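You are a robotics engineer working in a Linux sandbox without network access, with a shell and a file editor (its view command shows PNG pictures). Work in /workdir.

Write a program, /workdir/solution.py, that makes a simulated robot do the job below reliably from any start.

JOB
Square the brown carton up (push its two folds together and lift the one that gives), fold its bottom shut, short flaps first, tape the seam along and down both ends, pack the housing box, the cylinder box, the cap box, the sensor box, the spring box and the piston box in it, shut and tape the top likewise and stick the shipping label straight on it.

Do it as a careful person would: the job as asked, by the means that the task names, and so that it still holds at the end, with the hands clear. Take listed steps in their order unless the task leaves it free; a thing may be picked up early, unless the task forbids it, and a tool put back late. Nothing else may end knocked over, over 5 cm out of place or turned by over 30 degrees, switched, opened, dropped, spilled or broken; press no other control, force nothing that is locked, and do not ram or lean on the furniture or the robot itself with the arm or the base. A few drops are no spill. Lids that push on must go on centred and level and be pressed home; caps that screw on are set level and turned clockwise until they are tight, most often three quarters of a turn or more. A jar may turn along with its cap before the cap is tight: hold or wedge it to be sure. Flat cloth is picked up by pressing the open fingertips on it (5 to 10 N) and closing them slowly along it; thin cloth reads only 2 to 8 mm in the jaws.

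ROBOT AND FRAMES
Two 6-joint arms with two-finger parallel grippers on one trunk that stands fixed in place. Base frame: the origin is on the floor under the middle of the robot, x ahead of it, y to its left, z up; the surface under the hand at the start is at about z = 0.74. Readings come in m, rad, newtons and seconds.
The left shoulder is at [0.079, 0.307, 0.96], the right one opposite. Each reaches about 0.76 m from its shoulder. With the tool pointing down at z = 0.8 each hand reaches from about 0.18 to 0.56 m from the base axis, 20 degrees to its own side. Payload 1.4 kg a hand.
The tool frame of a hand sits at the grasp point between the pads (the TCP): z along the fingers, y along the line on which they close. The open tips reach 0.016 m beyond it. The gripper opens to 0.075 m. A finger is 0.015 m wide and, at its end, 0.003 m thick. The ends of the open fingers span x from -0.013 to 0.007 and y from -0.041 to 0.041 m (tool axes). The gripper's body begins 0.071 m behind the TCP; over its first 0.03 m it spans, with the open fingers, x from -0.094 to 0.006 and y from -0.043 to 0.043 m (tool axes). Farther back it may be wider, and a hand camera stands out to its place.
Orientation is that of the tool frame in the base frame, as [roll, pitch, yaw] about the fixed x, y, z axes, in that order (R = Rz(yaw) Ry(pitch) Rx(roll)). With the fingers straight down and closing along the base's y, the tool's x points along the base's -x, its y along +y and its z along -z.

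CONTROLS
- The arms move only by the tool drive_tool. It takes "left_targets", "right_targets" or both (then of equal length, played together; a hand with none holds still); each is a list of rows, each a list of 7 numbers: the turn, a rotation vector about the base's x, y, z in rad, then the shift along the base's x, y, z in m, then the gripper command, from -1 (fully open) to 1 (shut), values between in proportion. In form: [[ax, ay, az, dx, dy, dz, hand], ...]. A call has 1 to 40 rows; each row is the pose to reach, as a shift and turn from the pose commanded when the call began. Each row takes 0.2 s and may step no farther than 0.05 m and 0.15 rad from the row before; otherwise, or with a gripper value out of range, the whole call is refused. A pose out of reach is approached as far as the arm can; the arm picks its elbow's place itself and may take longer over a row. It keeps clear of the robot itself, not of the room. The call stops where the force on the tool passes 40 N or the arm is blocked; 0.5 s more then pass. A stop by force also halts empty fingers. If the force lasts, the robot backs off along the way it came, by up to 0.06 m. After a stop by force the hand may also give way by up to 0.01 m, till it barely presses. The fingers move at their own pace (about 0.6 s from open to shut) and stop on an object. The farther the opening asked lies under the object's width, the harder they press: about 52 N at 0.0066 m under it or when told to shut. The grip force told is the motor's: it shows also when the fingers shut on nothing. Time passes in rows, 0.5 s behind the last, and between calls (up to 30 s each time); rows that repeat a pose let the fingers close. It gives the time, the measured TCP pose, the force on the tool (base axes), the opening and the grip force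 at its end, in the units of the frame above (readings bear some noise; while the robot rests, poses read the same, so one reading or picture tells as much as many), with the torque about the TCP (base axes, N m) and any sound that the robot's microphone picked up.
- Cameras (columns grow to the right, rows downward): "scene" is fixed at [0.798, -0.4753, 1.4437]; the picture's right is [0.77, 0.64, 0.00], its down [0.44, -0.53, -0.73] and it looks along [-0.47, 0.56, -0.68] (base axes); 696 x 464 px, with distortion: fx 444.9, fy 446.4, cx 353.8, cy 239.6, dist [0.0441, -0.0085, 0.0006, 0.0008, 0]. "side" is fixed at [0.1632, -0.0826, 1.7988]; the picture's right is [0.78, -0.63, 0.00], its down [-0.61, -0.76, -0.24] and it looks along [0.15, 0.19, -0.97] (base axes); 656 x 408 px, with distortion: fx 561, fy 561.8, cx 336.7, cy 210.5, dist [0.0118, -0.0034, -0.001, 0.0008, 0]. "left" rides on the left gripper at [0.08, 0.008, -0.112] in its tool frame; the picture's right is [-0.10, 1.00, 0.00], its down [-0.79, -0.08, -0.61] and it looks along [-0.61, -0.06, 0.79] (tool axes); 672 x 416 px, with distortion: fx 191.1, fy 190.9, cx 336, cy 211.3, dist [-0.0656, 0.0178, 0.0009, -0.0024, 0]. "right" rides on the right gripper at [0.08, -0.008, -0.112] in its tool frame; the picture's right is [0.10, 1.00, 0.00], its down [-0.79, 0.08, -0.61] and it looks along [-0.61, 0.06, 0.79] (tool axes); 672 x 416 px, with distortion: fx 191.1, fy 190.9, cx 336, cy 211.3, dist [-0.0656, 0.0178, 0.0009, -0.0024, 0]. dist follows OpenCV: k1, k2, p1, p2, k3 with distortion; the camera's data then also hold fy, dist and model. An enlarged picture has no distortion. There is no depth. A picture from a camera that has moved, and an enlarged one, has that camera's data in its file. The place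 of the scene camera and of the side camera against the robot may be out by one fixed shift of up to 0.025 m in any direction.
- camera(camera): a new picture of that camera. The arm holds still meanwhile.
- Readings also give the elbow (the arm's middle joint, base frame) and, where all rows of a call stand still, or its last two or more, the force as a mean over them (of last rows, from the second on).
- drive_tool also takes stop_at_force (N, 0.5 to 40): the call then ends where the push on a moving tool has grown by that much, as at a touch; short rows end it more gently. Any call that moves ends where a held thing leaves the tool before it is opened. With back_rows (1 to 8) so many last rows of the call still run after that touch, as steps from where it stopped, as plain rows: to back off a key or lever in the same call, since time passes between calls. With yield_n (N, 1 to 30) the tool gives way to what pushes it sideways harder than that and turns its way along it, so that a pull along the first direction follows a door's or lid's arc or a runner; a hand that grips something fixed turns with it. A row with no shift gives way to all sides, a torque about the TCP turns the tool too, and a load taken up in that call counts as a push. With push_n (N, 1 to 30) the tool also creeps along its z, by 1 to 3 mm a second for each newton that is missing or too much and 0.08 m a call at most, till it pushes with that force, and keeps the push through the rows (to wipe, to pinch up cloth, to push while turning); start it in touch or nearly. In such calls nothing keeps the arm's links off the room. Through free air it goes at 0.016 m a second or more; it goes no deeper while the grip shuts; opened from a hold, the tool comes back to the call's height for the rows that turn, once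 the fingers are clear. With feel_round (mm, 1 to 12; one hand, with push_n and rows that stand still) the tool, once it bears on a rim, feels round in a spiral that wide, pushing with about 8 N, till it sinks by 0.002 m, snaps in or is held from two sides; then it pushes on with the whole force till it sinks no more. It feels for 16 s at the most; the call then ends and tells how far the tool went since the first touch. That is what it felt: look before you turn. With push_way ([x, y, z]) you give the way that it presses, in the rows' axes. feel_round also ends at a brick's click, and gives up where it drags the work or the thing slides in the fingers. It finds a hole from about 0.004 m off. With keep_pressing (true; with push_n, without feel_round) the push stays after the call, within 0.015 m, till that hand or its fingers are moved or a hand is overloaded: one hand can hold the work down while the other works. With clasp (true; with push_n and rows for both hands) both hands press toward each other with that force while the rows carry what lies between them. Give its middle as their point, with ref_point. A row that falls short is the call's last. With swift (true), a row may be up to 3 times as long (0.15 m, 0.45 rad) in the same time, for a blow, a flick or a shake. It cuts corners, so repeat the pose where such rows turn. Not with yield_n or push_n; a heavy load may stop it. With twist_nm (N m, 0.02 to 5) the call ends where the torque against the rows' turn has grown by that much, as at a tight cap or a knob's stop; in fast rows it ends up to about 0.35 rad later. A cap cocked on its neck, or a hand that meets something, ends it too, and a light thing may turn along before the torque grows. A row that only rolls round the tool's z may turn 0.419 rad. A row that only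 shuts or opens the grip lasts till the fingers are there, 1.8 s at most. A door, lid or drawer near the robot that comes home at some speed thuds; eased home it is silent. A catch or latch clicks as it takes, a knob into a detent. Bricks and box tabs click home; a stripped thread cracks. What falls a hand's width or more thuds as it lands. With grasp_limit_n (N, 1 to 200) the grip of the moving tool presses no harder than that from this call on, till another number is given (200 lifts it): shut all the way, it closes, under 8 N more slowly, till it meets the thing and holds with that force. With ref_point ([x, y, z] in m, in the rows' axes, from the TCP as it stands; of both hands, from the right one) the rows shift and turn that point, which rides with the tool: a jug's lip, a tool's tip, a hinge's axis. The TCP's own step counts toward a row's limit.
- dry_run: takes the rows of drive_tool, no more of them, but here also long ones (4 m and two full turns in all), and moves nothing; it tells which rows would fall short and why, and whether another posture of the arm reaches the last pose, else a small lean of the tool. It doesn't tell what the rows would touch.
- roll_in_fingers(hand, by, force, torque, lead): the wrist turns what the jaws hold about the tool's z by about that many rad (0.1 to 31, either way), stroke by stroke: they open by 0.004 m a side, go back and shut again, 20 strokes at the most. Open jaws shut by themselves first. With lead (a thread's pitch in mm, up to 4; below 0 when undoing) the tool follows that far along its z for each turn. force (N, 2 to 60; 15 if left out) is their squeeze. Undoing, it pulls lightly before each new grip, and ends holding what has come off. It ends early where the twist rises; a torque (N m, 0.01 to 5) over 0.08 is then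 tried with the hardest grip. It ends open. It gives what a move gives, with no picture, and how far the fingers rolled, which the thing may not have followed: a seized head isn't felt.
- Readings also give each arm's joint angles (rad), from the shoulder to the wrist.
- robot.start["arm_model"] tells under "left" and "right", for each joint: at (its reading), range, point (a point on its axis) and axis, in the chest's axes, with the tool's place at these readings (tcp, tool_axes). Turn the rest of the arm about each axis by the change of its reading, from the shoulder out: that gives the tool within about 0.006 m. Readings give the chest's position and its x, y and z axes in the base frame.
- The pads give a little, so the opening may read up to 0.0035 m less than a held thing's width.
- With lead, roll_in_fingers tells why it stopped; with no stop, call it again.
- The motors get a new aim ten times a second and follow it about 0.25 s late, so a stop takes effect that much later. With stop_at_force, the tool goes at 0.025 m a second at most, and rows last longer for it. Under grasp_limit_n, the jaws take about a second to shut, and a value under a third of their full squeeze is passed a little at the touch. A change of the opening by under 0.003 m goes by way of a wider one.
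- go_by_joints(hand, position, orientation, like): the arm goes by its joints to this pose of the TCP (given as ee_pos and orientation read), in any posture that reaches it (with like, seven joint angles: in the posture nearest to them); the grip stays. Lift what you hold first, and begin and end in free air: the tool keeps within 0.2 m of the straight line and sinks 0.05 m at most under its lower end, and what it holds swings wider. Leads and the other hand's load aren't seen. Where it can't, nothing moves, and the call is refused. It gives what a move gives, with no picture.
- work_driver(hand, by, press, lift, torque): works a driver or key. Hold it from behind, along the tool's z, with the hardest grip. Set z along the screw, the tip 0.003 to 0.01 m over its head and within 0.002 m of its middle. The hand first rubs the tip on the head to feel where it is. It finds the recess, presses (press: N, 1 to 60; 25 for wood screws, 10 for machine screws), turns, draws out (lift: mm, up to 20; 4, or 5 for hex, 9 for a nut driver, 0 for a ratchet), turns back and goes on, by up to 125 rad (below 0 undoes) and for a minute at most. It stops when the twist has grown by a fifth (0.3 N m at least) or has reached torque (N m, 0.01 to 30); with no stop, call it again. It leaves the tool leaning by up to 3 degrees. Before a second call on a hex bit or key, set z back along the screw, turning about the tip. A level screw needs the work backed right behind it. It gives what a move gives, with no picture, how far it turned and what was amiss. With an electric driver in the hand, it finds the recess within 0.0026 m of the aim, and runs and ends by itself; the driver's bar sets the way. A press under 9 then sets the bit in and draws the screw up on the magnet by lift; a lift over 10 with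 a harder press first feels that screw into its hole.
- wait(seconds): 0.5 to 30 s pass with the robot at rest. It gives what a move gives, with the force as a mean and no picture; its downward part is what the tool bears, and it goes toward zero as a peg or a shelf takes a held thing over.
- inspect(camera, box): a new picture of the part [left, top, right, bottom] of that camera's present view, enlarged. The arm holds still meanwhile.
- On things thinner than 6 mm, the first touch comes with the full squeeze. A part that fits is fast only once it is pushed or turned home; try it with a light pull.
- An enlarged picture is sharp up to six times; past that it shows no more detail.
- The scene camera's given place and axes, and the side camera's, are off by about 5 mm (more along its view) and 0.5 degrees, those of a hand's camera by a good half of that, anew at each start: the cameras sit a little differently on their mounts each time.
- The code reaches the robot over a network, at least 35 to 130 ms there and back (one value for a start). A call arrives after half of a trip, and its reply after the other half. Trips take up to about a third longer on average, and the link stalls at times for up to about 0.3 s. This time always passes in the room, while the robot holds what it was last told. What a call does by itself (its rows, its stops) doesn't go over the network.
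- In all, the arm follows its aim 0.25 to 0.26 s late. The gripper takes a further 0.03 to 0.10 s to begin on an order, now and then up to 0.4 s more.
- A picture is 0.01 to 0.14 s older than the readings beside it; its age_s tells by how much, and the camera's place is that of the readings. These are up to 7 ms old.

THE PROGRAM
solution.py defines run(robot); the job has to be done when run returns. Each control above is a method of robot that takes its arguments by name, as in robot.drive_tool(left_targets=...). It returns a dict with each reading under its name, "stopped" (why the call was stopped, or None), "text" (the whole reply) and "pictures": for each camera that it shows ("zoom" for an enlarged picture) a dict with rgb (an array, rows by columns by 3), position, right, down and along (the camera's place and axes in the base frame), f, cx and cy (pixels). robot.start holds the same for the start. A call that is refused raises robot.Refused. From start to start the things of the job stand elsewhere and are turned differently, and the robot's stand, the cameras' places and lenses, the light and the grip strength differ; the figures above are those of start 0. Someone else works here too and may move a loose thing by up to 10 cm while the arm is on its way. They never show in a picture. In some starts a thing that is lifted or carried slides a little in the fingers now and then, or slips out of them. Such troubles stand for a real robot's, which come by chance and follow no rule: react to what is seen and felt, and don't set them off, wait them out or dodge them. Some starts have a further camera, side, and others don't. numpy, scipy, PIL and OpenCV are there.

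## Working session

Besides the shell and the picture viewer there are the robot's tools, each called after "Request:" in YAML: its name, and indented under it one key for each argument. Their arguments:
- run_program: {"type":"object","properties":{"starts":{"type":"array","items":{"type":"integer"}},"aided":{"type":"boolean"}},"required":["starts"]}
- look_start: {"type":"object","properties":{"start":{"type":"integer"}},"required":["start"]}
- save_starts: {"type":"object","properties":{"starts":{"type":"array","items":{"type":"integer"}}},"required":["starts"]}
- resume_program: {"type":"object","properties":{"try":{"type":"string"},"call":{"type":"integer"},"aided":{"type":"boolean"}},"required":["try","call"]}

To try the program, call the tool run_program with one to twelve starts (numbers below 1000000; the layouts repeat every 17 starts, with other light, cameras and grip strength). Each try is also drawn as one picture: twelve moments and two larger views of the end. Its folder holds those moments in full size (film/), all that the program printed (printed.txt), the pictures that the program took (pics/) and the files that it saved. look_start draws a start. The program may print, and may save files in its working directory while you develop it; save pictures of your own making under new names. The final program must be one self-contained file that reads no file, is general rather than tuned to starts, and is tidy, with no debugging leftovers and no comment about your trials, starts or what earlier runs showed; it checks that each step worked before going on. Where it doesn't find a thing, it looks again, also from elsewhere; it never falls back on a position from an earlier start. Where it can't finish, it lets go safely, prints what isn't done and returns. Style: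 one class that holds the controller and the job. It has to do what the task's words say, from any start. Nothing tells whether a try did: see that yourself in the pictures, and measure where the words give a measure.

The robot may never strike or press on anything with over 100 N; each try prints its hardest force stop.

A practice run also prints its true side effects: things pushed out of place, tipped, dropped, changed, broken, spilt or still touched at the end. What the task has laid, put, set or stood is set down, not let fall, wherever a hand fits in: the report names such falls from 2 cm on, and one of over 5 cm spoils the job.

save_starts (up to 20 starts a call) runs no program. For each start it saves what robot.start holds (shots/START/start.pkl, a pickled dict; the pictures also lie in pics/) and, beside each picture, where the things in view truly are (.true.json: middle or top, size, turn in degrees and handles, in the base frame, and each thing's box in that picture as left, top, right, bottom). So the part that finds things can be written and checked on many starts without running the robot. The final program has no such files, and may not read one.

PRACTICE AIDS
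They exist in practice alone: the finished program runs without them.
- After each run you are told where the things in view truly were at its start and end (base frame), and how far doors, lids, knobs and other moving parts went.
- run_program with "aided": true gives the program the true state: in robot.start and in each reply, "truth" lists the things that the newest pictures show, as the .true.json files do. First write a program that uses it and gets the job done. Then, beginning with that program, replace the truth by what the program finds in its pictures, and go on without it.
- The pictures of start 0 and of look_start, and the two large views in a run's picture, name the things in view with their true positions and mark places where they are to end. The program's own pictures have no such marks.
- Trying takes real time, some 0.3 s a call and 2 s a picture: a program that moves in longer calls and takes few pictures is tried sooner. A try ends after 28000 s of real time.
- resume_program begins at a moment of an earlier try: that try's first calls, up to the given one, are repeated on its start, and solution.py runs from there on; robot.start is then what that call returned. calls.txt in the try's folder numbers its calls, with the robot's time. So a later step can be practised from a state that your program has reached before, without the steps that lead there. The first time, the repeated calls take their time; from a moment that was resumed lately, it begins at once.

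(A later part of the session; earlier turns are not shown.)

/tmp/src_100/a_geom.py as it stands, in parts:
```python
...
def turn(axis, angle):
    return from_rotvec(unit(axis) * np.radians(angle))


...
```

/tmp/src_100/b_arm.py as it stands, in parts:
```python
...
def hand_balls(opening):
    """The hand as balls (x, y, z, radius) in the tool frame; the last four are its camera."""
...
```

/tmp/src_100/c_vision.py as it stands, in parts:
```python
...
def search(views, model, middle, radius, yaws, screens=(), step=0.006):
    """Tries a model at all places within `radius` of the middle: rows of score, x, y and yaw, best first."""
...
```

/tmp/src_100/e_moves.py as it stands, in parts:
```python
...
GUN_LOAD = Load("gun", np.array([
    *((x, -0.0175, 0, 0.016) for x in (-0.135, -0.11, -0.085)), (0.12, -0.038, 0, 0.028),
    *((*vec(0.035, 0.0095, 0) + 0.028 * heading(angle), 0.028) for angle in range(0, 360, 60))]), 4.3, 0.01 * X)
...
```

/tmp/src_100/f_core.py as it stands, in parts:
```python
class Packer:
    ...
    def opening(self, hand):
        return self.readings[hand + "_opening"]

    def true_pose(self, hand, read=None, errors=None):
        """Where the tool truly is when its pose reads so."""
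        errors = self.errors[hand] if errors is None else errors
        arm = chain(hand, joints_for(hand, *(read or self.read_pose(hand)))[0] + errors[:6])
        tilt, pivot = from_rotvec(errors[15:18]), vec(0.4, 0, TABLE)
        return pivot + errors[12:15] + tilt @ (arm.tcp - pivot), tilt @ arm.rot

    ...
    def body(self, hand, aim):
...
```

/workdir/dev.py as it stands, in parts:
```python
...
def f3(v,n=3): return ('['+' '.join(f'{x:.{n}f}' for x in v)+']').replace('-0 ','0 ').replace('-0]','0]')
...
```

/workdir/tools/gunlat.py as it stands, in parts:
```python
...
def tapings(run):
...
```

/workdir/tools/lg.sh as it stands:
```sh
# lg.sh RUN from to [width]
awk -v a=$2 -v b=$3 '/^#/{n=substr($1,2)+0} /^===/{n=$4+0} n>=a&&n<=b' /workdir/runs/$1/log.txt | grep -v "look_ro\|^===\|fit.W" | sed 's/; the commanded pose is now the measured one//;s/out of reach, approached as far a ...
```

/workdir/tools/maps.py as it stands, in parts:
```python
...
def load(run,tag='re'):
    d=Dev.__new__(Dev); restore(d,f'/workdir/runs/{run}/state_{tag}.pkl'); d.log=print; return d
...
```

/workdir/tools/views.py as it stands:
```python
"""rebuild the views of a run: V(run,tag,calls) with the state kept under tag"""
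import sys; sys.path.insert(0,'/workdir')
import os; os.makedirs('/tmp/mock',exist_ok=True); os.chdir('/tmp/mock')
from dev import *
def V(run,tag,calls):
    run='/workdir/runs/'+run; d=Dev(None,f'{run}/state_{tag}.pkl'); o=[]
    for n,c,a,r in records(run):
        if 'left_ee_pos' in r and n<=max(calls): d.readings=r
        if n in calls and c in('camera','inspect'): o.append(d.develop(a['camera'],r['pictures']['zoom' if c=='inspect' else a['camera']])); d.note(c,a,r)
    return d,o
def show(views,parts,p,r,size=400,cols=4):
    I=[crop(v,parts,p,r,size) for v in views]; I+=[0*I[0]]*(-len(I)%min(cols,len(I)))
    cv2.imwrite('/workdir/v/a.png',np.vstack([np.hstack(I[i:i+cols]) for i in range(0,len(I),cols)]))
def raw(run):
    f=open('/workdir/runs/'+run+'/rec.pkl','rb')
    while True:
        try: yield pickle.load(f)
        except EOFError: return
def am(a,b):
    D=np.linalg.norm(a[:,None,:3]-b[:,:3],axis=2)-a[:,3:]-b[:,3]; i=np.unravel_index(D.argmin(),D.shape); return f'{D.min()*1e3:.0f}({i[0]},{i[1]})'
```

```bash
cd /workdir; cat src/d_aims.py | sed -n 1,124p; cat tools/gunlat.py
```

```text
# ---------------------------------------------------------------- what the hands aim for

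# What a hand carries: its name, balls, weight and centre of gravity in the tool frame, and the squeeze it may get.
FULL_SQUEEZE, BOX_SQUEEZE = 200, 28
Load = namedtuple("Load", "name balls weight centre squeeze", defaults=(FULL_SQUEEZE,))
NO_LOAD = Load("", np.zeros((0, 4)), 0, ZERO)

# A true pose of the tool, its opening, the force that it exerts at a point of its own frame, and a torque.
Aim = namedtuple("Aim", "pos rot opening force at torque load", defaults=(0, ZERO, TIP, ZERO, NO_LOAD))

# Aims that the hands reach together, at `pace` metres a row, and keep for `hold` rows. `grips` is the width of what
# they must then have between their fingers, and `short` how far above the aims they may stay at most.
# An `exact` step is corrected by the readings.
Step = namedtuple("Step", "left right pace hold grips short exact", defaults=(None, None, 0.03, 0, None, None, False))

# A function that gives steps in the frame of a site, and its arguments' least, best and greatest values.
Recipe = namedtuple("Recipe", "steps choices")
Plan = namedtuple("Plan", "margin site steps costs")

# An arm as balls: the hand with its load where it truly is, the hand where it is told to go, and the links;
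# and the room that its joints have left, in radians.
Body = namedtuple("Body", "hand told links room")


def hull(points):
    return cv2.approxPolyDP(cv2.convexHull(np.float32(points)[:, :2].copy()), 0.002, True)[:, 0]


def rim_balls(carton):
    """Balls round the foot of the carton's outline, in the frame of its site."""
    corners = np.vstack([part.shape.starts @ part.rot.T + part.pos for part in carton._replace(site=ZERO).parts()])
    points = np.vstack(np.linspace(hull(corners), np.roll(hull(corners), 1, 0), 12))
    return np.array([(*point, TABLE + z, 0.005) for point in points for z in (0.003, 0.033)])


def shadow(balls, height):
    """An upright solid round those of the balls that reach below this height."""
    rings = [ball[:3] + ball[3] * heading(angle) for ball in balls if ball[2] - ball[3] < height
             for angle in range(0, 360, 45)]
    return Part(prism(hull(rings), 0, height), ZERO, np.eye(3), "")


def touching(point, rot, opening=0, force=ZERO, at=TIP, torque=ZERO, load=NO_LOAD):
    """The aim that brings the tool's point `at` to the given point."""
    return Aim(point - rot @ at, rot, opening, force, at, torque, load)


def shifted(aim, by, **changes):
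    """The aim moved aside, exerting no force."""
    return aim._replace(**{"pos": aim.pos + by, "force": ZERO, "torque": ZERO, **changes})


def blend(start, end, share):
    pos, force, at, torque = (getattr(start, name) * (1 - share) + getattr(end, name) * share
                              for name in ("pos", "force", "at", "torque"))
    rot = from_rotvec(share * to_rotvec(end.rot @ start.rot.T)) @ start.rot
    return Aim(pos, rot, end.opening, force, at, torque, end.load)


def loaded(hand, aim, joints):
    """The joint angles to ask for in place of these, so that the soft joints bear the aim's load and force."""
    joints = np.clip(joints, *JOINT_RANGE.T)
    if not (aim.force.any() or aim.load.weight):
        return joints
    arm, weight = chain(hand, joints), aim.load.weight * Z
    moments = (aim.torque + cross(arm.rot @ aim.at, aim.force) + cross(arm.rot @ aim.load.centre, weight)
               + cross((arm.tcp - arm.points).T, aim.force + weight).T)
    return joints + (arm.axes * moments).sum(1) / JOINT_STIFFNESS


def aims_of(step):
    return {hand: aim for hand, aim in zip(HANDS, step) if aim}


def at_site(site, steps, height=0.0):
    """Steps given in the frame of a site on the table (x, y, yaw), in the base frame."""
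    origin, rot = vec(*site[:2], height), turn(Z, site[2])
    return [step._replace(**{hand: aim._replace(pos=origin + rot @ aim.pos, rot=rot @ aim.rot,
                                                force=rot @ aim.force, torque=rot @ aim.torque)
                             for hand, aim in aims_of(step).items()}) for step in steps]


def seen_from(site, other):
    """One site in the frame of another."""
    return vec(*(turn(Z, -site[2])[:2, :2] @ np.subtract(other, site)[:2]), wrap(other[2] - site[2]))


def alike(site, other):
    return np.abs(seen_from(site, other) / (0.012, 0.012, 8)).max() < 1


def planes(parts):
    """The parts' faces in the base frame: normals, offsets, and where each part's sides and its two ends begin."""
    normals = [part.shape.normals @ part.rot.T for part in parts]
    return (np.vstack(normals), np.concatenate([part.shape.offsets + n @ part.pos for part, n in zip(parts, normals)]),
            np.cumsum([0] + [count for n in normals for count in (len(n) - 2, 2)])[:-1])


def gap(balls, solids):
    """A lower bound of the distance between balls and the solids with these planes."""
    normals, offsets, starts = solids
    beyond = np.maximum.reduceat(balls[:, :3] @ normals.T - offsets, starts, axis=1)
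    most, least = np.maximum(beyond[:, ::2], beyond[:, 1::2]), np.minimum(beyond[:, ::2], beyond[:, 1::2])
    return (np.where(least > 0, np.hypot(most, least), most) - balls[:, 3:]).min()


BEAM = Part(block(-0.13, 0.13, -0.46, 0.46, 0.86, 0.9), np.zeros(3), np.eye(3), "")
POLE = Part(disc(0, 0, 0.01, 0, 2), np.zeros(3), np.eye(3), "")
STAND = planes([BEAM, POLE, BEAM._replace(shape=block(-0.13, 0.146, -0.46, 0.46, 0.6, 0.85))])
TABLE_TOP = Part(block(-1, 2, -2, 2, 0, TABLE - 0.02), np.zeros(3), np.eye(3), "")
EASE = 0.012
PARKED = vec(-0.25, -0.1, 1.9, 1.34, 1.57, -0.25)
OVER_MIDDLE = [(0.9, 0.45, 1.3, 1.3, 1.57, 0.9), (1.0, 0.5, 1.4, 1.3, 2.2, 0.3), (0.8, 0.5, 1.3, 1.2, 1.7, -1.5),
               (-0.2, -0.4, 2.7, 0.0, 0.8, -0.7), (0.5, 0.2, 2.3, -0.2, 0.9, 1.0), (-0.1, 0.4, 2.0, 1.2, 1.1, 0.8)]
OVER_SIDE = [(-0.2, 0.0, 1.75, 1.35, 1.57, 0.1), (-0.2, -0.1, 1.9, 1.3, 1.7, 1.7), (0.2, -0.2, 2.5, 0.5, 2.3, -1.0)]

# How far the readings may be out. An arm: its joints' zeros, its camera's mount and its own mount.
ARM_DOUBT = np.repeat([0.015, 0.05, 0.0012, 0.005, 0.006, 0.007], 3)
CAMERA_DOUBT = np.repeat([0.02, 0.01], 3)
VIEW_DOUBT = np.repeat([0.0008, 0.003], 3)
PLACE_DOUBT = vec(0.03, 0.03, 10)


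"""per taping: true lateral place of the roller, and what the nominal grasp would be off by; saves the grasp views"""
import sys; sys.path.insert(0,'/workdir/tools')
from views import *
from maps import load
H0=vec(-.0935,-.0175,0)
def true_rot(g,near):
    h=unit(np.array(g['handles'][0])-g['centre'])
    f=lambda x:np.r_[from_rotvec(x)@near@unit(H0)-h,(from_rotvec(x)@near)[2,2]-cos(g['tilt']),.15*x]
    return from_rotvec(optimize.least_squares(f,np.zeros(3)).x)@near
def tapings(run):
    d=load(run,'survey'); T={}; cur=None; pics=[]
    for n,c,a,r in raw(run):
        N={t['name']:t for t in r.get('truth') or []}; T.update(N); g=N.get('red tape gun')
        if 'left_ee_pos' in r: d.readings=r
        up=T.get('red tape gun',{'tilt':0})['tilt']>70 and d.readings['right_grip_force']>20
        if not up:
            if cur and cur['views'] and cur['rows']: yield d,cur
            cur=None; continue
        cur=cur or {'views':[],'rows':[]}
        if c in('camera','inspect') and not cur['rows']:
            cur['views'].append((n,c,a,r)); cur['read']=d.readings; cur['T']=dict(T)
        if c=='drive_tool' and cur['views'] and g:
            p,R=d.true_pose('right'); G=R@GUN_GRASP[1].T; Rt=true_rot(g,G)
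            f,b=(np.array(T['brown carton'+k]['centre']) for k in('',' back wall')); psi=wrap(T['brown carton']['yaw']+50,180)-50; C=turn(Z,-psi)
            q=np.array(g['centre'])+Rt@ROLLER; nom=p+G@(ROLLER-GUN_GRASP[0])
            cur['rows'].append((n,C@(q-(f+b)/2)-FACE*Z,C@(q+d.gauge-nom),np.degrees(np.arcsin((C@Rt)[:,2]))[::2],''.join(re.findall('heard: (.*)',r['text'])).replace('rip','r').replace('snap','S').replace(', ','')))
if __name__=='__main__':
  for run in sys.argv[1:]:
    out=[]
    for d,t in tapings(run):
        out.append(t)
        L=open(f'/workdir/runs/{run}/log.txt').read(); gr=re.findall(r'grasp (.*)',L[:L.index(f"#{t['rows'][0][0]} ")])[-1]
        print(run[2:3],run[9:],t['views'][0][0],gr,' '.join(f"{q[0]*1e3:.0f}:{q[1]*1e3:.0f}/{e[1]*1e3:.0f}{h}" for i,(n,q,e,ax,h) in enumerate(t['rows']) if abs(q[0])<.135 and q[2]<.03 and (h or abs(q[0]-t['rows'][i-1][1][0])>.02 or q[0]<-.11)))
    pickle.dump(out,open(f'/tmp/tapings_{run}.pkl','wb'))
```

```bash
cd /tmp/w; cat > /tmp/b1.py <<'E'
import sys; sys.path.insert(0,'/workdir/tools')
from gunlat import *
for run in sys.argv[1:]:
    L=open(f'/workdir/runs/{run}/log.txt').read().split('\n')
    for d,t in tapings(run):
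        o=''; last=None
        for n,q,e,ax,h in t['rows']:
            l=next((x for x in L if x.startswith(f'#{n} tape')),'')
            m=re.search(r'Re\[(\S+) (\S+) (\S+)\]',l); E=turn(Z,42)@vec(*map(float,m.groups())) if m else ZERO
            if last is None or np.abs(q-last).max()>.006: o+=f' |{q[0]*1e3:.0f},{q[2]*1e3:.0f} e{E[0]:.0f}{h}'
            last=q
            if q[0]<.06 or not l: break
        print(run[9:],t['rows'][0][0],o)
E
python3 /tmp/b1.py 100_start{122,134,135,140,145,148,149} 097_start{119,127,130,131,143} 2>&1 | cut -c1-200
```

```text
122 150  |139,-59 e-2 |127,-22 e-15r |81,11 e11rr |60,12 e11r
122 406  |139,-59 e-4 |127,-21 e-14rrSr |82,12 e9rrr |58,12 e11r
134 163  |139,-57 e-2 |124,-25 e-20r |125,-30 e41 |126,-6 e0
134 208  |137,-58 e-6 |143,-54 e-4 |125,-26 e-17r |124,-28 e40 |128,-9 e0
134 321  |139,-57 e-5 |142,-54 e-3 |126,-23 e-13r |69,12 e11rrr |53,12 e9
134 362  |153,26 e0 |137,-57 e-4 |141,-53 e-3 |129,-24 e-8r |63,12 e11rrrr |47,12 e9r
134 609  |136,-55 e-4 |142,-53 e-4 |128,-22 e-12rrSr |79,12 e11rr |54,12 e8r
135 158  |141,-58 e0 |128,-23 e-8r |79,11 e9rr |54,11 e11rr
135 407  |138,-58 e0 |128,-24 e-14rrSr |128,-27 e47r |128,-9 e0S
135 449  |155,27 e0 |141,-59 e0 |126,-24 e-9rrSr |84,12 e12rr |55,12 e11r
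140 162  |144,-55 e0 |128,-22 e-12r |74,12 e3rr |53,12 e4rr
140 206  |158,26 e0 |150,-56 e0 |128,-22 e-10r |75,11 e6rr |51,12 e6rr
140 249  |159,26 e0 |147,-55 e0 |126,-22 e-9r |75,11 e6rr |51,11 e6rr
140 304  |161,18 e0 |146,-54 e0 |127,-19 e-8rr |75,12 e6rr |49,11 e4rr
140 359  |160,23 e0 |146,-53 e3 |125,-20 e-9r |75,11 e8rrr |49,12 e6r
140 622  |143,-57 e0 |128,-19 e-9rSrr |84,12 e5rr |53,12 e7rr
145 133  |139,-54 e0 |127,-21 e-11r |69,11 e6rrr |48,12 e5r
145 356  |142,-56 e0 |127,-21 e-9rSr |82,11 e11rr |53,12 e10rr
148 145  |140,-56 e-3 |126,-24 e-10r |69,12 e4rr |48,11 e5r
148 469  |138,-55 e-2 |127,-21 e-11rrSr |79,12 e9rrr |56,12 e10r
149 159  |145,-58 e0 |127,-21 e-11r |125,-33 e51 |124,-13 e0
149 204  |141,-55 e0 |125,-23 e-9r |71,12 e8rrr |50,11 e9r
149 471  |141,-58 e0 |128,-25 e-16rrSr |127,-32 e51rr |128,-11 e0
149 519  |157,29 e0 |142,-57 e0 |126,-24 e-8rrSr |81,12 e11rr |52,12 e12rr
119 160  |139,-56 e-4 |146,-56 e-3 |127,-22 e-12r |61,11 e4rr |46,12 e3r
119 451  |137,-57 e-4 |128,-23 e-14rrSr |81,12 e11rr |59,12 e10r
127 216  |134,-58 e-8 |144,-53 e-5 |127,-22 e-14r |63,12 e9rr |52,12 e9r
127 477  |134,-56 e-8 |147,-55 e0 |128,-22 e-11rrSr |82,12 e14rr |55,12 e11r
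130 145  |138,-54 e0 |127,-21 e-11r |75,12 e4rrr |50,12 e7rr
130 397  |139,-55 e0 |127,-19 e-11rSrr |84,12 e7rr |53,12 e8rr
131 147  |142,-57 e0 |126,-23 e-10r |70,12 e4rr |48,12 e5r
131 400  |140,-56 e0 |127,-22 e-14rrSr |98,12 e21rr |60,12 e11r
143 162  |143,-56 e0 |125,-21 e-16r |124,-29 e38r |128,-30 e45S |127,-8 e0
143 189  |154,29 e0 |142,-58 e0 |127,-22 e-6r |80,12 e8rrr |53,12 e10r
143 250  |161,30 e0 |145,-56 e0 |127,-22 e-8r |76,11 e5rr |51,12 e8rr
143 489  |144,-54 e0 |128,-19 e-13rrSrr |107,11 e20r |57,12 e6r
```

```bash
cd /workdir; sh tools/lg.sh 100_start140 128 172 170 | grep -v "fit4"; echo ...; sh tools/lg.sh 100_start140 245 286 190 | grep -v "fit4"; grep "   tape" runs/100_start*/log.txt
```

```text
#131 perform L op2.7 carton[323 -60 861 -86 90] lw=87
#132 perform L carton[342 -162 861 -51 90]
#145 perform L op2.6 R carton[339 -161 861 -52 90]
#146 perform LF[0 -1 6] op2.6 Re[7 -3 -5]F[0 0 10] fbf=90 kbf=26
#147 perform Le[1 12 -7]F[0 1 18] Re[-3 -10 -7]F[1 -2 13] carton[327 -170 860 -52 90] lbf=104 kbf=88
#148 perform Le[2 13 -6]F[0 2 18] RF[-3 1 -4] 
   fit3 0.60 [390 -126 -53] c88 [77 83 88 87] err[0 -5 0 -1]
#158 take R op22.0 gun[368 -488 769 -89 0]
#159 take RF[-1 0 -6] op22.0 carton[330 -169 861 -52 90] gun[371 -488 835 -89 0]
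   plan taping. m2  4s
#160 tape RF[-2 0 -6] op22.0 gun[506 -266 1081 -55 90]
   grasp [-3 0 1] [0 -3 0]
   plan taping. m2  4s
#162 tape RF[6 0 -1] op22.0 Le[3 14 -6]F[0 2 17] gun[508 -270 997 -106 87]
#163 tape R op22.0 gun[508 -273 997 -105 87]
#164 tape Re[4 0 1] op22.0 gun[508 -273 998 -102 87]
#165 tape R op22.0 gun[505 -273 997 -103 87]
#166 tape Re[-7 10 -1]F[0 -4 -7] op22.0 Le[20 13 -5]F[3 3 16] kbf=84 gun[496 -258 1030 -114 87] !! heard: rip
#167 tape Re[-7 10 1]F[2 -3 -6] op22.0 gun[495 -258 1034 -115 87] !! heard: rip
#168 tape Re[0 -4 0] op22.0 Le[16 12 -7]F[2 1 13] carton[325 -171 860 -51 90] kbf=91 gun[450 -199 1068 -68 87] !! heard: rip, rip
#169 tape Re[0 -6 -1]F[3 -1 8] op22.0 Le[15 12 -7]F[3 1 13] gun[431 -174 1069 -65 87] !! heard: rip, rip
#170 tape Re[1 -9 -2]F[-1 -2 4] op22.0 gun[431 -170 1069 -66 87]
#171 tape Re[1 -10 -2]F[-1 -2 5] op22.0 
#172 tape Re[1 -10 -2] op22.0 gun[431 -167 1069 -67 87]
...
#245 take R op21.8 gun[364 -484 771 -87 3]
#246 take Re[4 0 2]F[1 0 -5] op21.8 gun[369 -485 843 -87 3]
   plan taping. m4  7s
#247 tape RF[-2 0 -7] op21.8 gun[503 -261 1082 -70 87]
   grasp [-2 0 -2] [0 1 0]
   plan taping. m3  10s
#249 tape L 
#250 tape Le[-14 20 -6]F[-1 2 24] carton[328 -165 861 -51 90]
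#251 tape RF[-3 2 -6] op21.8 Le[-14 20 -6]F[-2 3 23] gun[511 -263 997 -89 88]
#252 tape R op21.8 gun[508 -264 998 -94 88]
#253 tape Re[-6 7 -1]F[1 -4 -6] op21.8 Le[-15 19 -6]F[-4 5 23] gun[497 -251 1030 -97 88] !! heard: rip
#254 tape Re[-6 8 -1]F[2 -4 -6] op21.8  !! heard: rip
#255 tape Re[3 -6 0]F[1 -2 6] op21.8 Le[-14 20 -7]F[-2 4 22] gun[452 -194 1068 -62 88] !! heard: rip, rip
#256 tape Re[2 -7 -1]F[3 -2 7] op21.8 Le[-14 20 -7]F[-2 3 23] gun[430 -168 1069 -60 88] !! heard: rip, rip
#257 tape Re[2 -8 -1] op21.8 gun[428 -163 1070 -61 88]
#258 tape Re[3 -8 -2]F[0 -2 6] op21.8 gun[428 -160 1070 -61 88]
#259 tape Re[2 -7 -1]F[2 0 7] op21.8 Le[1 4 0]F[-3 0 16] gun[422 -151 1070 -61 88]
#260 tape Re[2 -11 -1]F[2 -2 4] op21.8 LF[5 -2 9] gun[305 -6 1053 -59 87] !! heard: rip, rip, rip, rip, rip, rip
#261 tape Re[0 -1 -5]F[-3 5 -3] op21.8 Le[5 7 0]F[-2 4 18] gun[273 45 1021 -54 89] !! the left forearm leant on something, up to 5 N | heard: rip
#262 tape RF[-5 6 -3] op21.8 gun[273 46 1028 -54 90]
#263 tape RF[-1 4 -3] op21.8 gun[272 44 1025 -54 89]
#264 tape Re[1 -16 2]F[-6 12 -3] op21.8 Le[9 2 -2]F[-4 -1 16] carton[334 -172 861 -51 90] !! heard: rip
#265 tape Le[15 2 -2]F[7 -1 14] Re[3 -16 10]F[-4 -1 -5] op21.8 gun[277 49 1031 -52 89] !! the left forearm leant on something, up to 6 N
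#266 tape Le[19 1 -3]F[3 -2 13] Re[4 -14 11]F[-6 6 -2] op21.8 carton[331 -175 861 -51 90] gun[278 50 1027 -52 90]
#267 tape Le[22 0 -4]F[7 -4 14] Re[3 -15 9]F[-4 5 -2] op21.8 gun[277 47 1023 -53 90]
#268 tape Re[-1 4 -1]F[1 -1 -6] op21.8 Le[1 4 -9]F[9 -2 0] carton[334 -172 861 -50 90] gun[285 25 1102 -57 89] !! the left forearm leant on something, up to 8 N | heard: snap
#269 tape Re[-2 4 -1]F[1 -2 -6] op21.8 Le[1 4 -1]F[-8 2 -2] 
#272 approac R op21.8 gun[476 -308 1057 -110 72]
#273 approac R op21.8 gun[366 -485 840 -89 2]
   grasp [-3 0 -2] [0 2 1]
#275 put_gun RF[2 1 -9] op21.8 gun[368 -483 836 -88 1]
#276 put_gun R op21.8 gun[367 -483 769 -89 0]
#277 put_gun RF[4 -1 -3] 
   tape [-1 10 49 63 59 60 60 59 57 57 57] min-1
FAIL seal-bottom RuntimeError('the tape has a gap') seal:2095
#286 let_go LF[7 0 2] R 
runs/100_start122/log.txt:   tape [50 54 57 59 60 58 55 53 nan nan nan] min50
runs/100_start122/log.txt:   tape [44 45 48 58 59 56 52 54 nan nan nan] min44
runs/100_start133/log.txt:   tape [57 63 69 61 60 55 52 53 nan nan nan] min51
runs/100_start134/log.txt:   tape [63 65 67 62 59 58 56 53 nan nan nan] min53
runs/100_start134/log.txt:   tape [48 52 54 58 60 57 53 53 nan nan nan] min48
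runs/100_start135/log.txt:   tape [54 60 58 63 62 61 60 56 45 47 45] min45
runs/100_start135/log.txt:   tape [39 40 46 62 60 59 56 57 36 32 33] min32
runs/100_start140/log.txt:   tape [-1 10 49 63 59 60 60 59 57 57 57] min-1
runs/100_start140/log.txt:   tape [0 12 51 61 59 61 60 60 57 58 56] min-0
runs/100_start140/log.txt:   tape [49 54 58 61 59 61 60 58 58 57 57] min49
runs/100_start140/log.txt:   tape [36 38 41 57 61 63 58 58 47 47 46] min36
runs/100_start145/log.txt:   tape [48 50 59 67 53 60 57 56 nan nan nan] min48
runs/100_start145/log.txt:   tape [31 36 34 56 61 55 56 59 nan nan nan] min31
runs/100_start148/log.txt:   tape [44 50 53 76 75 75 73 70 42 40 43] min40
runs/100_start148/log.txt:   tape [16 19 20 74 71 73 70 64 36 34 33] min16
runs/100_start149/log.txt:   tape [54 61 64 69 70 69 67 68 50 50 48] min48
runs/100_start149/log.txt:   tape [26 29 28 66 65 65 59 56 33 31 29] min26
```

View /workdir/runs/100_start140/film.png

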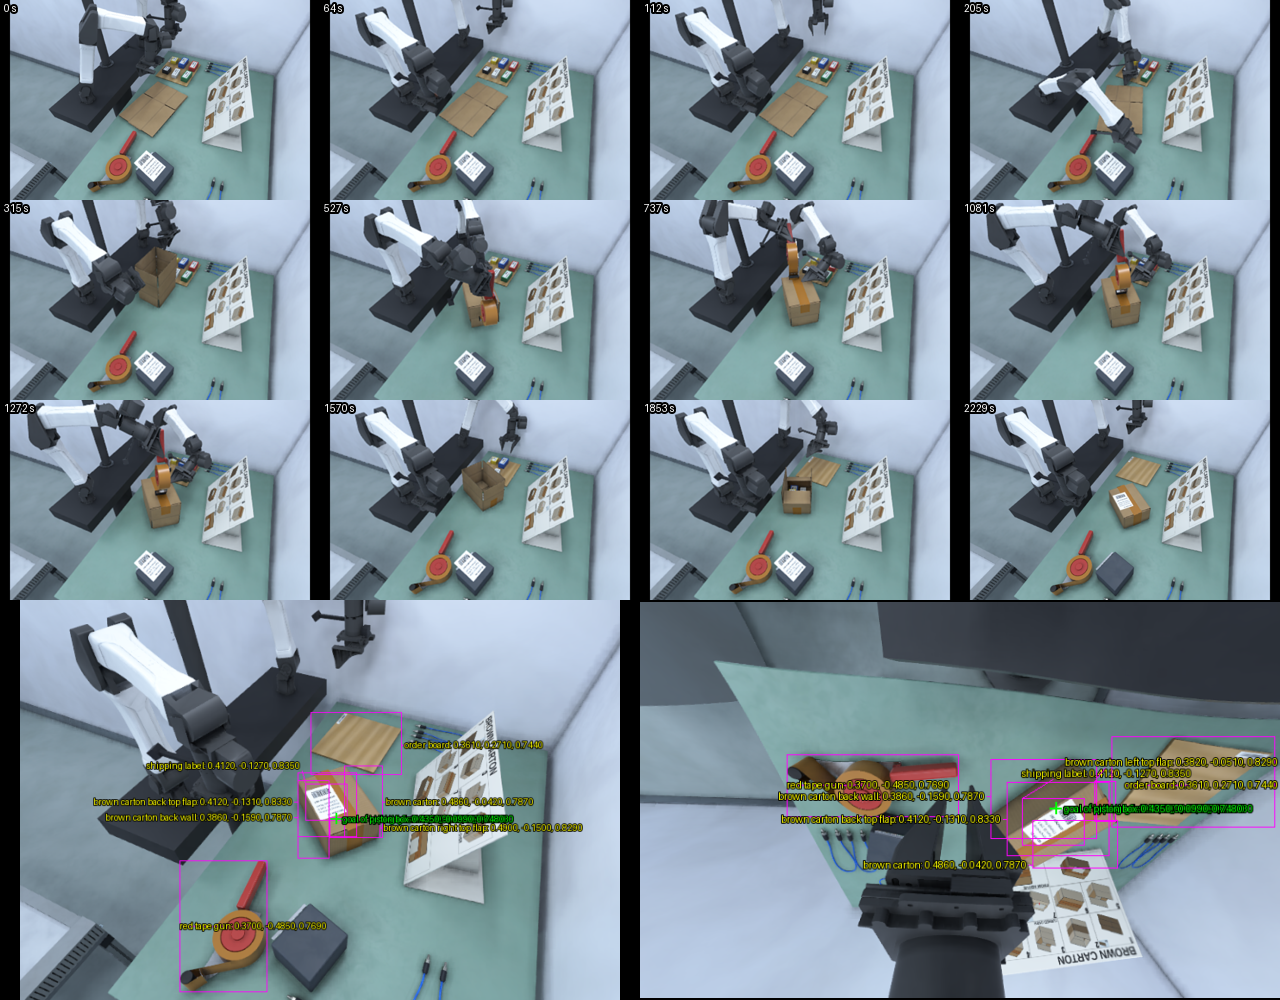

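```bash
cd /tmp/w; sed -n '/^def hand_balls/,$p' /workdir/src/b_arm.py; grep -n "GUN_LOAD\b.*=\|GUN_GRASP.*=" -A4 /workdir/src/e_moves.py | head -30; sed -n 109,116p /workdir/src/c_vision.py; cat > /tmp/b2.py <<'E'
import sys; sys.path.insert(0,'/workdir/tools')
from views import *
from maps import load
run=sys.argv[1]; d=load(run,'survey'); N=list(map(int,sys.argv[2:]))
for n,c,a,r in raw(run):
    if n in N:
        d.readings=r; B={h:d.body(h,Aim(*d.true_pose(h),d.opening(h),load=GUN_LOAD if h=='right' else NO_LOAD)) for h in HANDS}
        o=f'{n} '
        for ka in('hand','links'):
          for kb in('hand','links'):
            A,Bb=getattr(B['left'],ka),getattr(B['right'],kb); D=np.linalg.norm(A[:,None,:3]-Bb[:,:3],axis=2)-A[:,3:]-Bb[:,3]; i,j=np.unravel_index(D.argmin(),D.shape)
            o+=f' L{ka}{i}/{len(A)}-R{kb}{j}/{len(Bb)} {D.min()*1e3:.0f}'
        print(o,'stand',round(gap(B['left'].links[-6:],STAND)*1e3),len(hand_balls(.022)))
    if n>max(N): break
E
python3 /tmp/b2.py 100_start140 174 175 176 178 260 261 264 265 266 267 268
```

```text
def hand_balls(opening):
    """The hand as balls (x, y, z, radius) in the tool frame; the last four are its camera."""
    balls = []
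    for side in (1, -1):
        for x, z, r in ((0.003, 0.012, 0.004), (-0.005, 0.012, 0.004), (0.002, 0.001, 0.006),
                        (-0.013, 0.002, 0.006), (0, -0.013, 0.008), (-0.024, -0.011, 0.008),
                        (-0.003, -0.031, 0.011), (-0.022, -0.03, 0.011), (-0.04, -0.028, 0.01),
                        (-0.005, -0.056, 0.014), (-0.03, -0.055, 0.014), (-0.055, -0.05, 0.014),
                        (-0.079, -0.058, 0.014)):
            balls.append((x, side * (opening / 2 + r - 0.002), z, r))
        balls += [(x, side * 0.026, -0.084, 0.018) for x in (-0.01, -0.033, -0.056, -0.079)]
    balls += [(-0.01, 0, -0.084, 0.018), (-0.079, 0, -0.088, 0.018)]
    balls += [(-0.044, 0, z, 0.034) for z in (-0.11, -0.138, -0.166)]
    balls += [(0.005, 0, -0.122, 0.01), (0.03, 0, -0.122, 0.01), (0.055, 0, -0.122, 0.01), (0.086, 0, -0.12, 0.019)]
    return np.array(balls)


def placed(balls, pos, rot):
    return np.column_stack([balls[:, :3] @ rot.T + pos, balls[:, 3]])


def link_balls(arm):
    """Upper arm, forearm and wrist as balls in the base frame; the last two are a motor that juts out."""
    _, shoulder, elbow, pitch, yaw, _ = arm.points
    fore = from_rotvec(arm.axes[1] * np.arctan2(ELBOW_OFFSET, FOREARM)) @ unit(pitch - elbow)
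    shares, motor = np.arange(9)[:, None] / 8, cross(unit(yaw - pitch), arm.axes[3])
    centres = np.vstack([shoulder + shares * (elbow - shoulder), pitch - (1 - shares) * FOREARM * fore,
                         (pitch + yaw) / 2, yaw, yaw + 0.035 * motor, yaw + 0.07 * motor])
    return np.column_stack([centres, np.full(len(centres), 0.035)])


def apart(balls, others):
    return (cdist(balls[:, :3], others[:, :3]) - balls[:, 3:] - others[:, 3]).min()


306:GUN_GRASP = vec(-0.045, -0.0175, -0.003), leaning(30, 0, X)
307:GUN_LOAD = Load("gun", np.array([
308-    *((x, -0.0175, 0, 0.016) for x in (-0.135, -0.11, -0.085)), (0.12, -0.038, 0, 0.028),
309-    *((*vec(0.035, 0.0095, 0) + 0.028 * heading(angle), 0.028) for angle in range(0, 360, 60))]), 4.3, 0.01 * X)
310-
311-
ROLLER, ROLLER_RADIUS = vec(0.142, -0.049, 0), 0.011
GUN = [(block(-0.15, -0.025, -0.0275, -0.0075, -0.015, 0.015), "red"),
       (disc(0.035, 0.0095, 0.053, -0.024, 0.024), "card"), (disc(0.035, 0.0095, 0.037, -0.0245, 0.0245), "red"),
       (block(0.115, 0.15, -0.06, -0.024, -0.026, 0.027), ""),
       (prism([(-0.037, -0.032), (0.145, -0.057), (0.15, -0.047), (0.07, 0.023), (-0.037, 0.023)], -0.029, -0.026), "")]

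# The ways in which the gun may rest, each a quarter turn on from the one before: its roll and its pitch.
GUN_STANCES = {"gun": (0, 0), "gun on roller": (90, 6), "gun on hub": (180, 0), "gun on roll": (270, 22)}
174  Lhand42/45-Rhand49/55 89 Lhand42/45-Rlinks19/20 284 Llinks9/20-Rhand43/55 8 Llinks9/20-Rlinks19/20 176 stand 327 43
175  Lhand42/45-Rhand49/55 68 Lhand42/45-Rlinks19/20 268 Llinks8/20-Rhand43/55 -29 Llinks6/20-Rlinks19/20 138 stand 309 43
176  Lhand42/45-Rhand49/55 61 Lhand42/45-Rlinks19/20 260 Llinks8/20-Rhand43/55 -35 Llinks6/20-Rlinks19/20 129 stand 309 43
178  Lhand42/45-Rhand49/55 52 Lhand42/45-Rlinks19/20 250 Llinks8/20-Rhand43/55 -29 Llinks5/20-Rlinks19/20 115 stand 309 43
260  Lhand42/45-Rhand50/55 65 Lhand42/45-Rlinks19/20 257 Llinks9/20-Rhand43/55 12 Llinks9/20-Rlinks19/20 181 stand 328 43
261  Lhand42/45-Rhand52/55 49 Lhand42/45-Rlinks19/20 247 Llinks8/20-Rhand43/55 -31 Llinks6/20-Rlinks19/20 137 stand 310 43
264  Lhand42/45-Rhand52/55 51 Lhand42/45-Rlinks19/20 250 Llinks8/20-Rhand43/55 -34 Llinks5/20-Rlinks19/20 134 stand 309 43
265  Lhand42/45-Rhand52/55 42 Lhand42/45-Rlinks19/20 246 Llinks8/20-Rhand43/55 -41 Llinks6/20-Rlinks19/20 129 stand 306 43
266  Lhand42/45-Rhand52/55 36 Lhand42/45-Rlinks19/20 241 Llinks8/20-Rhand43/55 -38 Llinks6/20-Rlinks19/20 125 stand 303 43
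267  Lhand42/45-Rhand52/55 35 Lhand42/45-Rlinks19/20 237 Llinks8/20-Rhand43/55 -31 Llinks6/20-Rlinks19/20 123 stand 300 43
268  Lhand42/45-Rhand47/55 57 Lhand42/45-Rlinks19/20 268 Llinks10/20-Rhand44/55 40 Llinks9/20-Rlinks19/20 178 stand 318 43
```

```bash
cd /workdir; for x in "122 234 241" "133 357 364" "135 241 275" "140 470 479" "145 242 249" "149 296 303"; do set -- $x; echo "--- $1"; sh tools/lg.sh 100_start$1 $2 $3 150 | grep -v "fit\|FAIL"; done; echo; sh tools/lg.sh 100_start135 122 131 150 | grep -v fit;  sh tools/lg.sh 100_start148 388 396 150 | grep -v fit; grep -n "def taking_box" -B12 -A50 src/e_moves.py
```

```text
--- 122
#240 take Le[-2 -2 14]F[-1 -1 6] housing[526 429 763 -83 0]
#241 let_go L R 
--- 133
#357 pack Le[-4 2 3] op44.9 cap[366 35 771 -5 8] lbf=90
#358 pack L cap[366 34 765 -5 0]
#363 take Le[-1 -2 -5] sensor[354 317 761 107 0]
#364 let_go L R 
--- 135
#243 pack Le[-1 1 3] op48.7 housing[461 -11 773 -41 8] rbf=97
#244 pack LF[-5 4 -3] 
   plan taking_ m-45  0s
   plan taking_ m-5  0s
#248 take L op51.4 
#249 let_go L R 
#251 approac L lbf=98
   plan taking_ m-6  0s
   plan taking_ m-46  0s
#260 take L op51.9 cylinder[206 494 765 88 1]
#261 let_go L R 
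   plan taking_ m-9  0s
   plan taking_ m-45  0s
#272 take L op51.1 cylinder[206 495 766 85 3]
#273 let_go L R cylinder[205 495 765 85 0]
--- 140
#470 pack LF[4 -4 1] op44.8 cylinder[385 -54 768 -31 8]
#471 pack L housing[418 -7 762 144 0] cylinder[385 -55 764 -31 0]
#476 take L op44.6 
#477 take Le[0 -1 4] cap[373 390 766 -94 0]
#478 let_go Le[0 1 -119] R  !! stopped in row 1 (left hand): the held thing left the tool
#479 let_go L R 
--- 145
#243 pack Le[-5 4 1]F[4 -4 3] op44.8 cylinder[423 -54 766 -40 8] cap[354 6 769 140 8] lbf=91
#244 pack L cylinder[425 -55 764 -40 0] cap[354 4 765 140 0]
#248 take Le[-4 0 -2] sensor[490 282 761 -75 0]
#249 let_go L R 
--- 149
#302 take Le[-1 -1 12]F[-1 0 7] housing[487 418 763 -74 0]
#303 let_go L R 

#122 perform Le[-4 14 -10]F[0 2 19] RF[5 2 2] 
#129 take R op21.9 gun[277 -402 771 -101 3]
#130 take Re[1 -7 14] op0.3 gun[286 -406 769 -100 0]
FAIL seal-bottom RuntimeError('the right hand does not hold what it should') seal:2089 take:2032 move:1400 check:1410
#131 let_go L R carton[351 -122 861 -42 90] lbf=96 kbf=51 fbf=54
#392 take Re[-1 0 3] op21.7 
#393 take Re[3 -3 10] gun[401 -354 771 -89 3]
   plan taping. m-3  3s
#394 tape Re[-172 -406 -6] carton[478 41 787 -37 90] ftf=82 ktf=82 gun[400 -350 769 -89 0] !! stopped in row 1 (right hand): the held thing left the t
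FAIL seal-top RuntimeError('stopped in row 1 (right hand): the held thing left the tool') seal:2092 tape:2105 travel:1539 move:1396
#395 let_go Le[-10 9 -12] R ltf=88 ftf=53 ktf=53
#396 park Le[-9 9 -10] rtf=88
414-
415-def box_load(name):
416-    length, width, height = BOXES[name][1]
417-    return Load(name, np.array([(x * (length / 2 - 0.012), y * (width / 2 - 0.012), 0.014, 0.014)
418-                                for x in (-1, 0, 1) for y in (-1, 1)]), 0.8, height / 2 * Z, BOX_SQUEEZE)
419-
420-
421-def box_grasp(name, lean=0, pitch=0):
422-    slot = SLOTS[name]
423-    return touching(vec(slot.grasp, 0, BOXES[name][1][2] - 0.014), leaning(slot.along + pitch, lean, -X))[:2]
424-
425-
426:def taking_box(name):
427-    """Takes up a box, in the frame of its place."""
428-    def steps(*leans):
429-        held, width = holding(box_load(name), box_grasp(name, *leans), BOARD_TOP * Z, np.eye(3)), BOXES[name][1][1]
430-        return taking("left", held, width, width + 0.02)
431-
432-    return Recipe(steps, [(-25, 0, 25), (-10, 0, 10)])
433-
434-
435-def laying(stance):
436-    """Leans a box that stands on its end or edge over till it tips, and lets go."""
437-    wide, thick, tall = FALLEN[stance][1]
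438-    balls = [(x * (wide / 2 - 0.012), 0, z, 0.014) for x in (-1, 0, 1) for z in (0.016, tall - 0.014)]
439-    load = Load("", np.array(balls), 0, ZERO, BOX_SQUEEZE)
440-
441-    def steps(along, away):
442-        def at(angle):
443-            grasp = touching((tall - 0.018) * Z, leaning(along, away, -X))[:2]
444-            return holding(load, grasp, vec(0, -thick / 2, BOARD_TOP), turn(X, angle), -thick / 2 * Y)
445-
446-        free = at(56)._replace(opening=thick + 0.012, load=NO_LOAD)
447-        return [*taking("left", at(0), thick, thick + 0.024)[:3], *(Step(at(angle), pace=0.008) for angle in (28, 56)),
448-                Step(free, hold=3), Step(shifted(free, -0.04 * free.rot[:, 2]), pace=0.005),
449-                Step(shifted(free, 0.06 * Z - 0.04 * free.rot[:, 2]))]
450-
451-    return Recipe(steps, [(-30, 0, 30), (-45, -22, 0)])
452-
453-
454-def stowing(name, slid=ZERO):
455-    """Lowers a box between the upright flaps and sets it down in its slot; the fingers may have `slid` on it."""
456-    slot, width = SLOTS[name], BOXES[name][1][1]
457-    grasp, opening = (box_grasp(name)[0] + slid, box_grasp(name)[1]), width + 0.006
458-
459-    def steps(tilt):
460-        def at(x, y, z, along=0, force=0):
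461-            rot, point = turn(X, 8 * y / 0.03) @ turn(Y, -along), vec(x, y, z)
462-            return holding(box_load(name), grasp, point, rot, slot.grasp * X, -force * Z)
463-
464-        x, foot, back = slot.x + slot.grasp, CARTON_FLOOR + slot.above + 0.003, 0.014 * (slot.x < 0)
465-        way = [at(x, 0, TABLE + FACE + RIM + 0.018 + (0.044 + slot.grasp) * sin(tilt), tilt),
466-               at(x, 0.3 * slot.y, CARTON_FLOOR + 0.09, 0.3 * tilt), at(x - back, slot.y, CARTON_FLOOR + 0.05),
467-               at(x - back, slot.y, foot + 0.022), at(x, slot.y, foot + 0.018)]
468-        down = at(x, slot.y, foot, force=1.5)
469-        return [*(Step(aim, pace=0.012) for aim in way), Step(down, pace=0.006, hold=1, grips=width, short=0.018),
470-                Step(shifted(down, 0.001 * Z, opening=opening, load=NO_LOAD), hold=3),
471-                *(Step(aim._replace(opening=opening, load=NO_LOAD), pace=0.015) for aim in way[::-1])]
472-
473-    return Recipe(steps, [(0, 15, 35)])
474-
475-
476-LABEL_SPOT = vec(0, -0.036, 0)
```

```bash
cd /tmp/w; grep -n "def tucking" -A32 /workdir/src/e_moves.py; sed -n 87,90p /workdir/src/c_vision.py; cat > /tmp/b3.py <<'E'
import sys; sys.path.insert(0,'/workdir/tools')
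from views import *
from maps import load
run='100_start133'; d=load(run,'survey'); print({h:f3(d.errors[h][:6]*57.3,1)+f3(d.errors[h][12:15]*1e3,0) for h in HANDS})
for n,c,a,r in raw(run):
    if n in (438,470):
        print(r['text'][:1500].replace('\n',' | ')); print(list(r['pictures']))
    if n>470: break
E
python3 /tmp/b3.py; ls /workdir/runs/100_start133/pics | grep -n "^43[5-9]\|^470"; ls /workdir/runs/100_start133/pics | tail -3
```

```text
133:def tucking(centre, deepest):
134-    """The open fingertips bend both short flaps inward, far past level, because they spring back."""
135-    def on_flap(side, lean, angle, force, up):
136-        inward, radius = -side * X, np.interp(angle, (30, 110, 150), (0.062, 0.04, 0.05))
137-        normal = sin(angle) * Z - cos(angle) * inward
138-        point = (vec(side * (END - CARD / 2), 0, centre + SHORT_HINGE + up)
139-                 + radius * (sin(angle) * inward + cos(angle) * Z) + CARD / 2 * normal)
140-        rot = leaning(-side * np.interp(angle, (110, 150, 175), (35, 22, 4)), lean, -inward)
141-        return touching(point, rot, 0.05, -force * normal, CORNER)
142-
143-    def steps(*leans):
144-        def both(angle, force=0, up=0.0, **how):
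145-            return Step(*(on_flap(side, lean, angle, force, up) for side, lean in zip((-1, 1), leans)), **how)
146-
147-        angles = np.linspace(10, deepest, 9)
148-        return [both(-25, up=0.04), both(-20), *(both(angle, 4, pace=0.008) for angle in angles),
149-                both(deepest, 4, hold=7), *(both(angle, pace=0.015) for angle in angles[-2:2:-2]), both(40, up=0.05)]
150-
151-    return Recipe(steps, [(-5, 3, 9), (-5, 3, 9)])
152-
153-
154-def on_far_flap(centre, x, along, angle=0, opening=0, up=0.0, force=ZERO, torque=ZERO):
155-    """The left hand at the rim of the far long flap, which is folded by this angle."""
156-    hinge, rot = vec(x, FLANK - CARD / 2, centre + LONG_HINGE), leaning(along, angle, -X)
157-    pos = hinge + turn(X, angle) @ ((0.06 + up) * Z)
158-    return Aim(pos, rot, opening, force, rot.T @ (hinge - pos), torque)
159-
160-
161-def towing(centre, bent=0):
162-    """The left hand pinches the far flap, which stands bent by this angle."""
163-    def steps(x, along):
164-        pinch = partial(on_far_flap, centre, x, along, bent)
165-        return [Step(pinch(0.04, 0.05)), Step(pinch(0.04), pace=0.015), Step(pinch(), hold=4, grips=CARD)]
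BOXES = {"housing": ("red", vec(0.088, 0.046, 0.030)), "cylinder": ("green", vec(0.088, 0.046, 0.034)),
         "cap": ("blue", vec(0.088, 0.046, 0.036)), "sensor": ("white", vec(0.080, 0.036, 0.026)),
         "spring": ("yellow", vec(0.056, 0.042, 0.028)), "piston": ("black", vec(0.052, 0.046, 0.030))}
FALLEN = {f"{name} on {side}": (colour, size[order]) for name, (colour, size) in BOXES.items()
{'left': '[0.8 0.1 -1.0 -4.3 1.5 2.1][-9 6 -1]', 'right': '[-0.5 -0.5 0.7 -2.3 -0.9 3.0][8 -3 0]'}
time_s: 1128.0 | left_ee_pos: [0.3316, 0.0609, 0.8949] | left_orientation: [-3.094, 0.37, 1.827] | left_force: [2.1, -0.7, 1.5] | left_wrist_torque: [0.11, 0.03, -0.05] | left_opening: 0.0495 | left_grip_force: 0.1 | left_joint angles: [0.674, 0.271, 0.0, 1.854, 0.744, 1.314, -0.614] | left_elbow: [0.1335, 0.2446, 1.2146] | right_ee_pos: [0.3905, -0.2057, 0.9064] | right_orientation: [-3.082, 0.374, -1.335] | right_force: [-0.2, -0.9, 1.2] | right_wrist_torque: [-0.13, 0.07, 0.01] | right_opening: 0.0498 | right_grip_force: 0.1 | right_joint angles: [0.22, 0.251, 0.0, 1.82, 1.012, 1.196, -1.564] | right_elbow: [0.1436, -0.2828, 1.215] | left joints allow a turn about the tool's z of: [1.396, -2.793] | right joints allow a turn about the tool's z of: [3.84, -0.349] | chest position: [0.0, 0.0001, 0.96] | chest axes: [[1.0, 0.0, 0.0001], [0.0, 1.0, 0.0], [-0.0001, 0.0, 1.0]] | stops so far: 1, the hardest at 43 N | stopped in row 21 (left hand): the force on the tool passed its limit at 43 N (the readings are from after the stop); the commanded pose is now the measured one
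[]
time_s: 1216.5 | left_ee_pos: [0.3406, 0.1766, 0.8992] | left_orientation: [-3.11, 0.4, 1.672] | left_force: [-2.1, 1.0, 1.1] | left_wrist_torque: [0.11, 0.02, 0.0] | left_opening: 0.0497 | left_grip_force: 0.0 | left_joint angles: [0.335, 0.113, 0.0, 2.018, 0.862, 1.197, -1.112] | left_elbow: [0.1075, 0.2823, 1.2213] | right_ee_pos: [0.3575, -0.0941, 0.9039] | right_orientation: [-3.095, 0.393, -1.544] | right_force: [-0.3, -0.9, 1.3] | right_wrist_torque: [-0.11, 0.01, -0.01] | right_opening: 0.0503 | right_grip_force: 0.0 | right_joint angles: [0.562, 0.239, 0.0, 1.855, 0.796, 1.262, -0.986] | right_elbow: [0.1313, -0.2543, 1.2152] | left joints allow a turn about the tool's z of: [0.873, -3.316] | right joints allow a turn about the tool's z of: [3.142, -1.047] | chest position: [0.0, 0.0001, 0.96] | chest axes: [[1.0, 0.0, 0.0], [0.0, 1.0, 0.0], [0.0, 0.0, 1.0]] | stops so far: 2, the hardest at 43 N | stopped in row 18 (left hand): the force on the tool passed its limit at 43 N (the readings are from after the stop); the commanded pose is now the measured one
[]
297:437_zoom.json
298:437_zoom.png
299:438_zoom.json
300:438_zoom.png
301:439_left.json
302:439_left.png
589_zoom.png
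590_zoom.json
590_zoom.png
```

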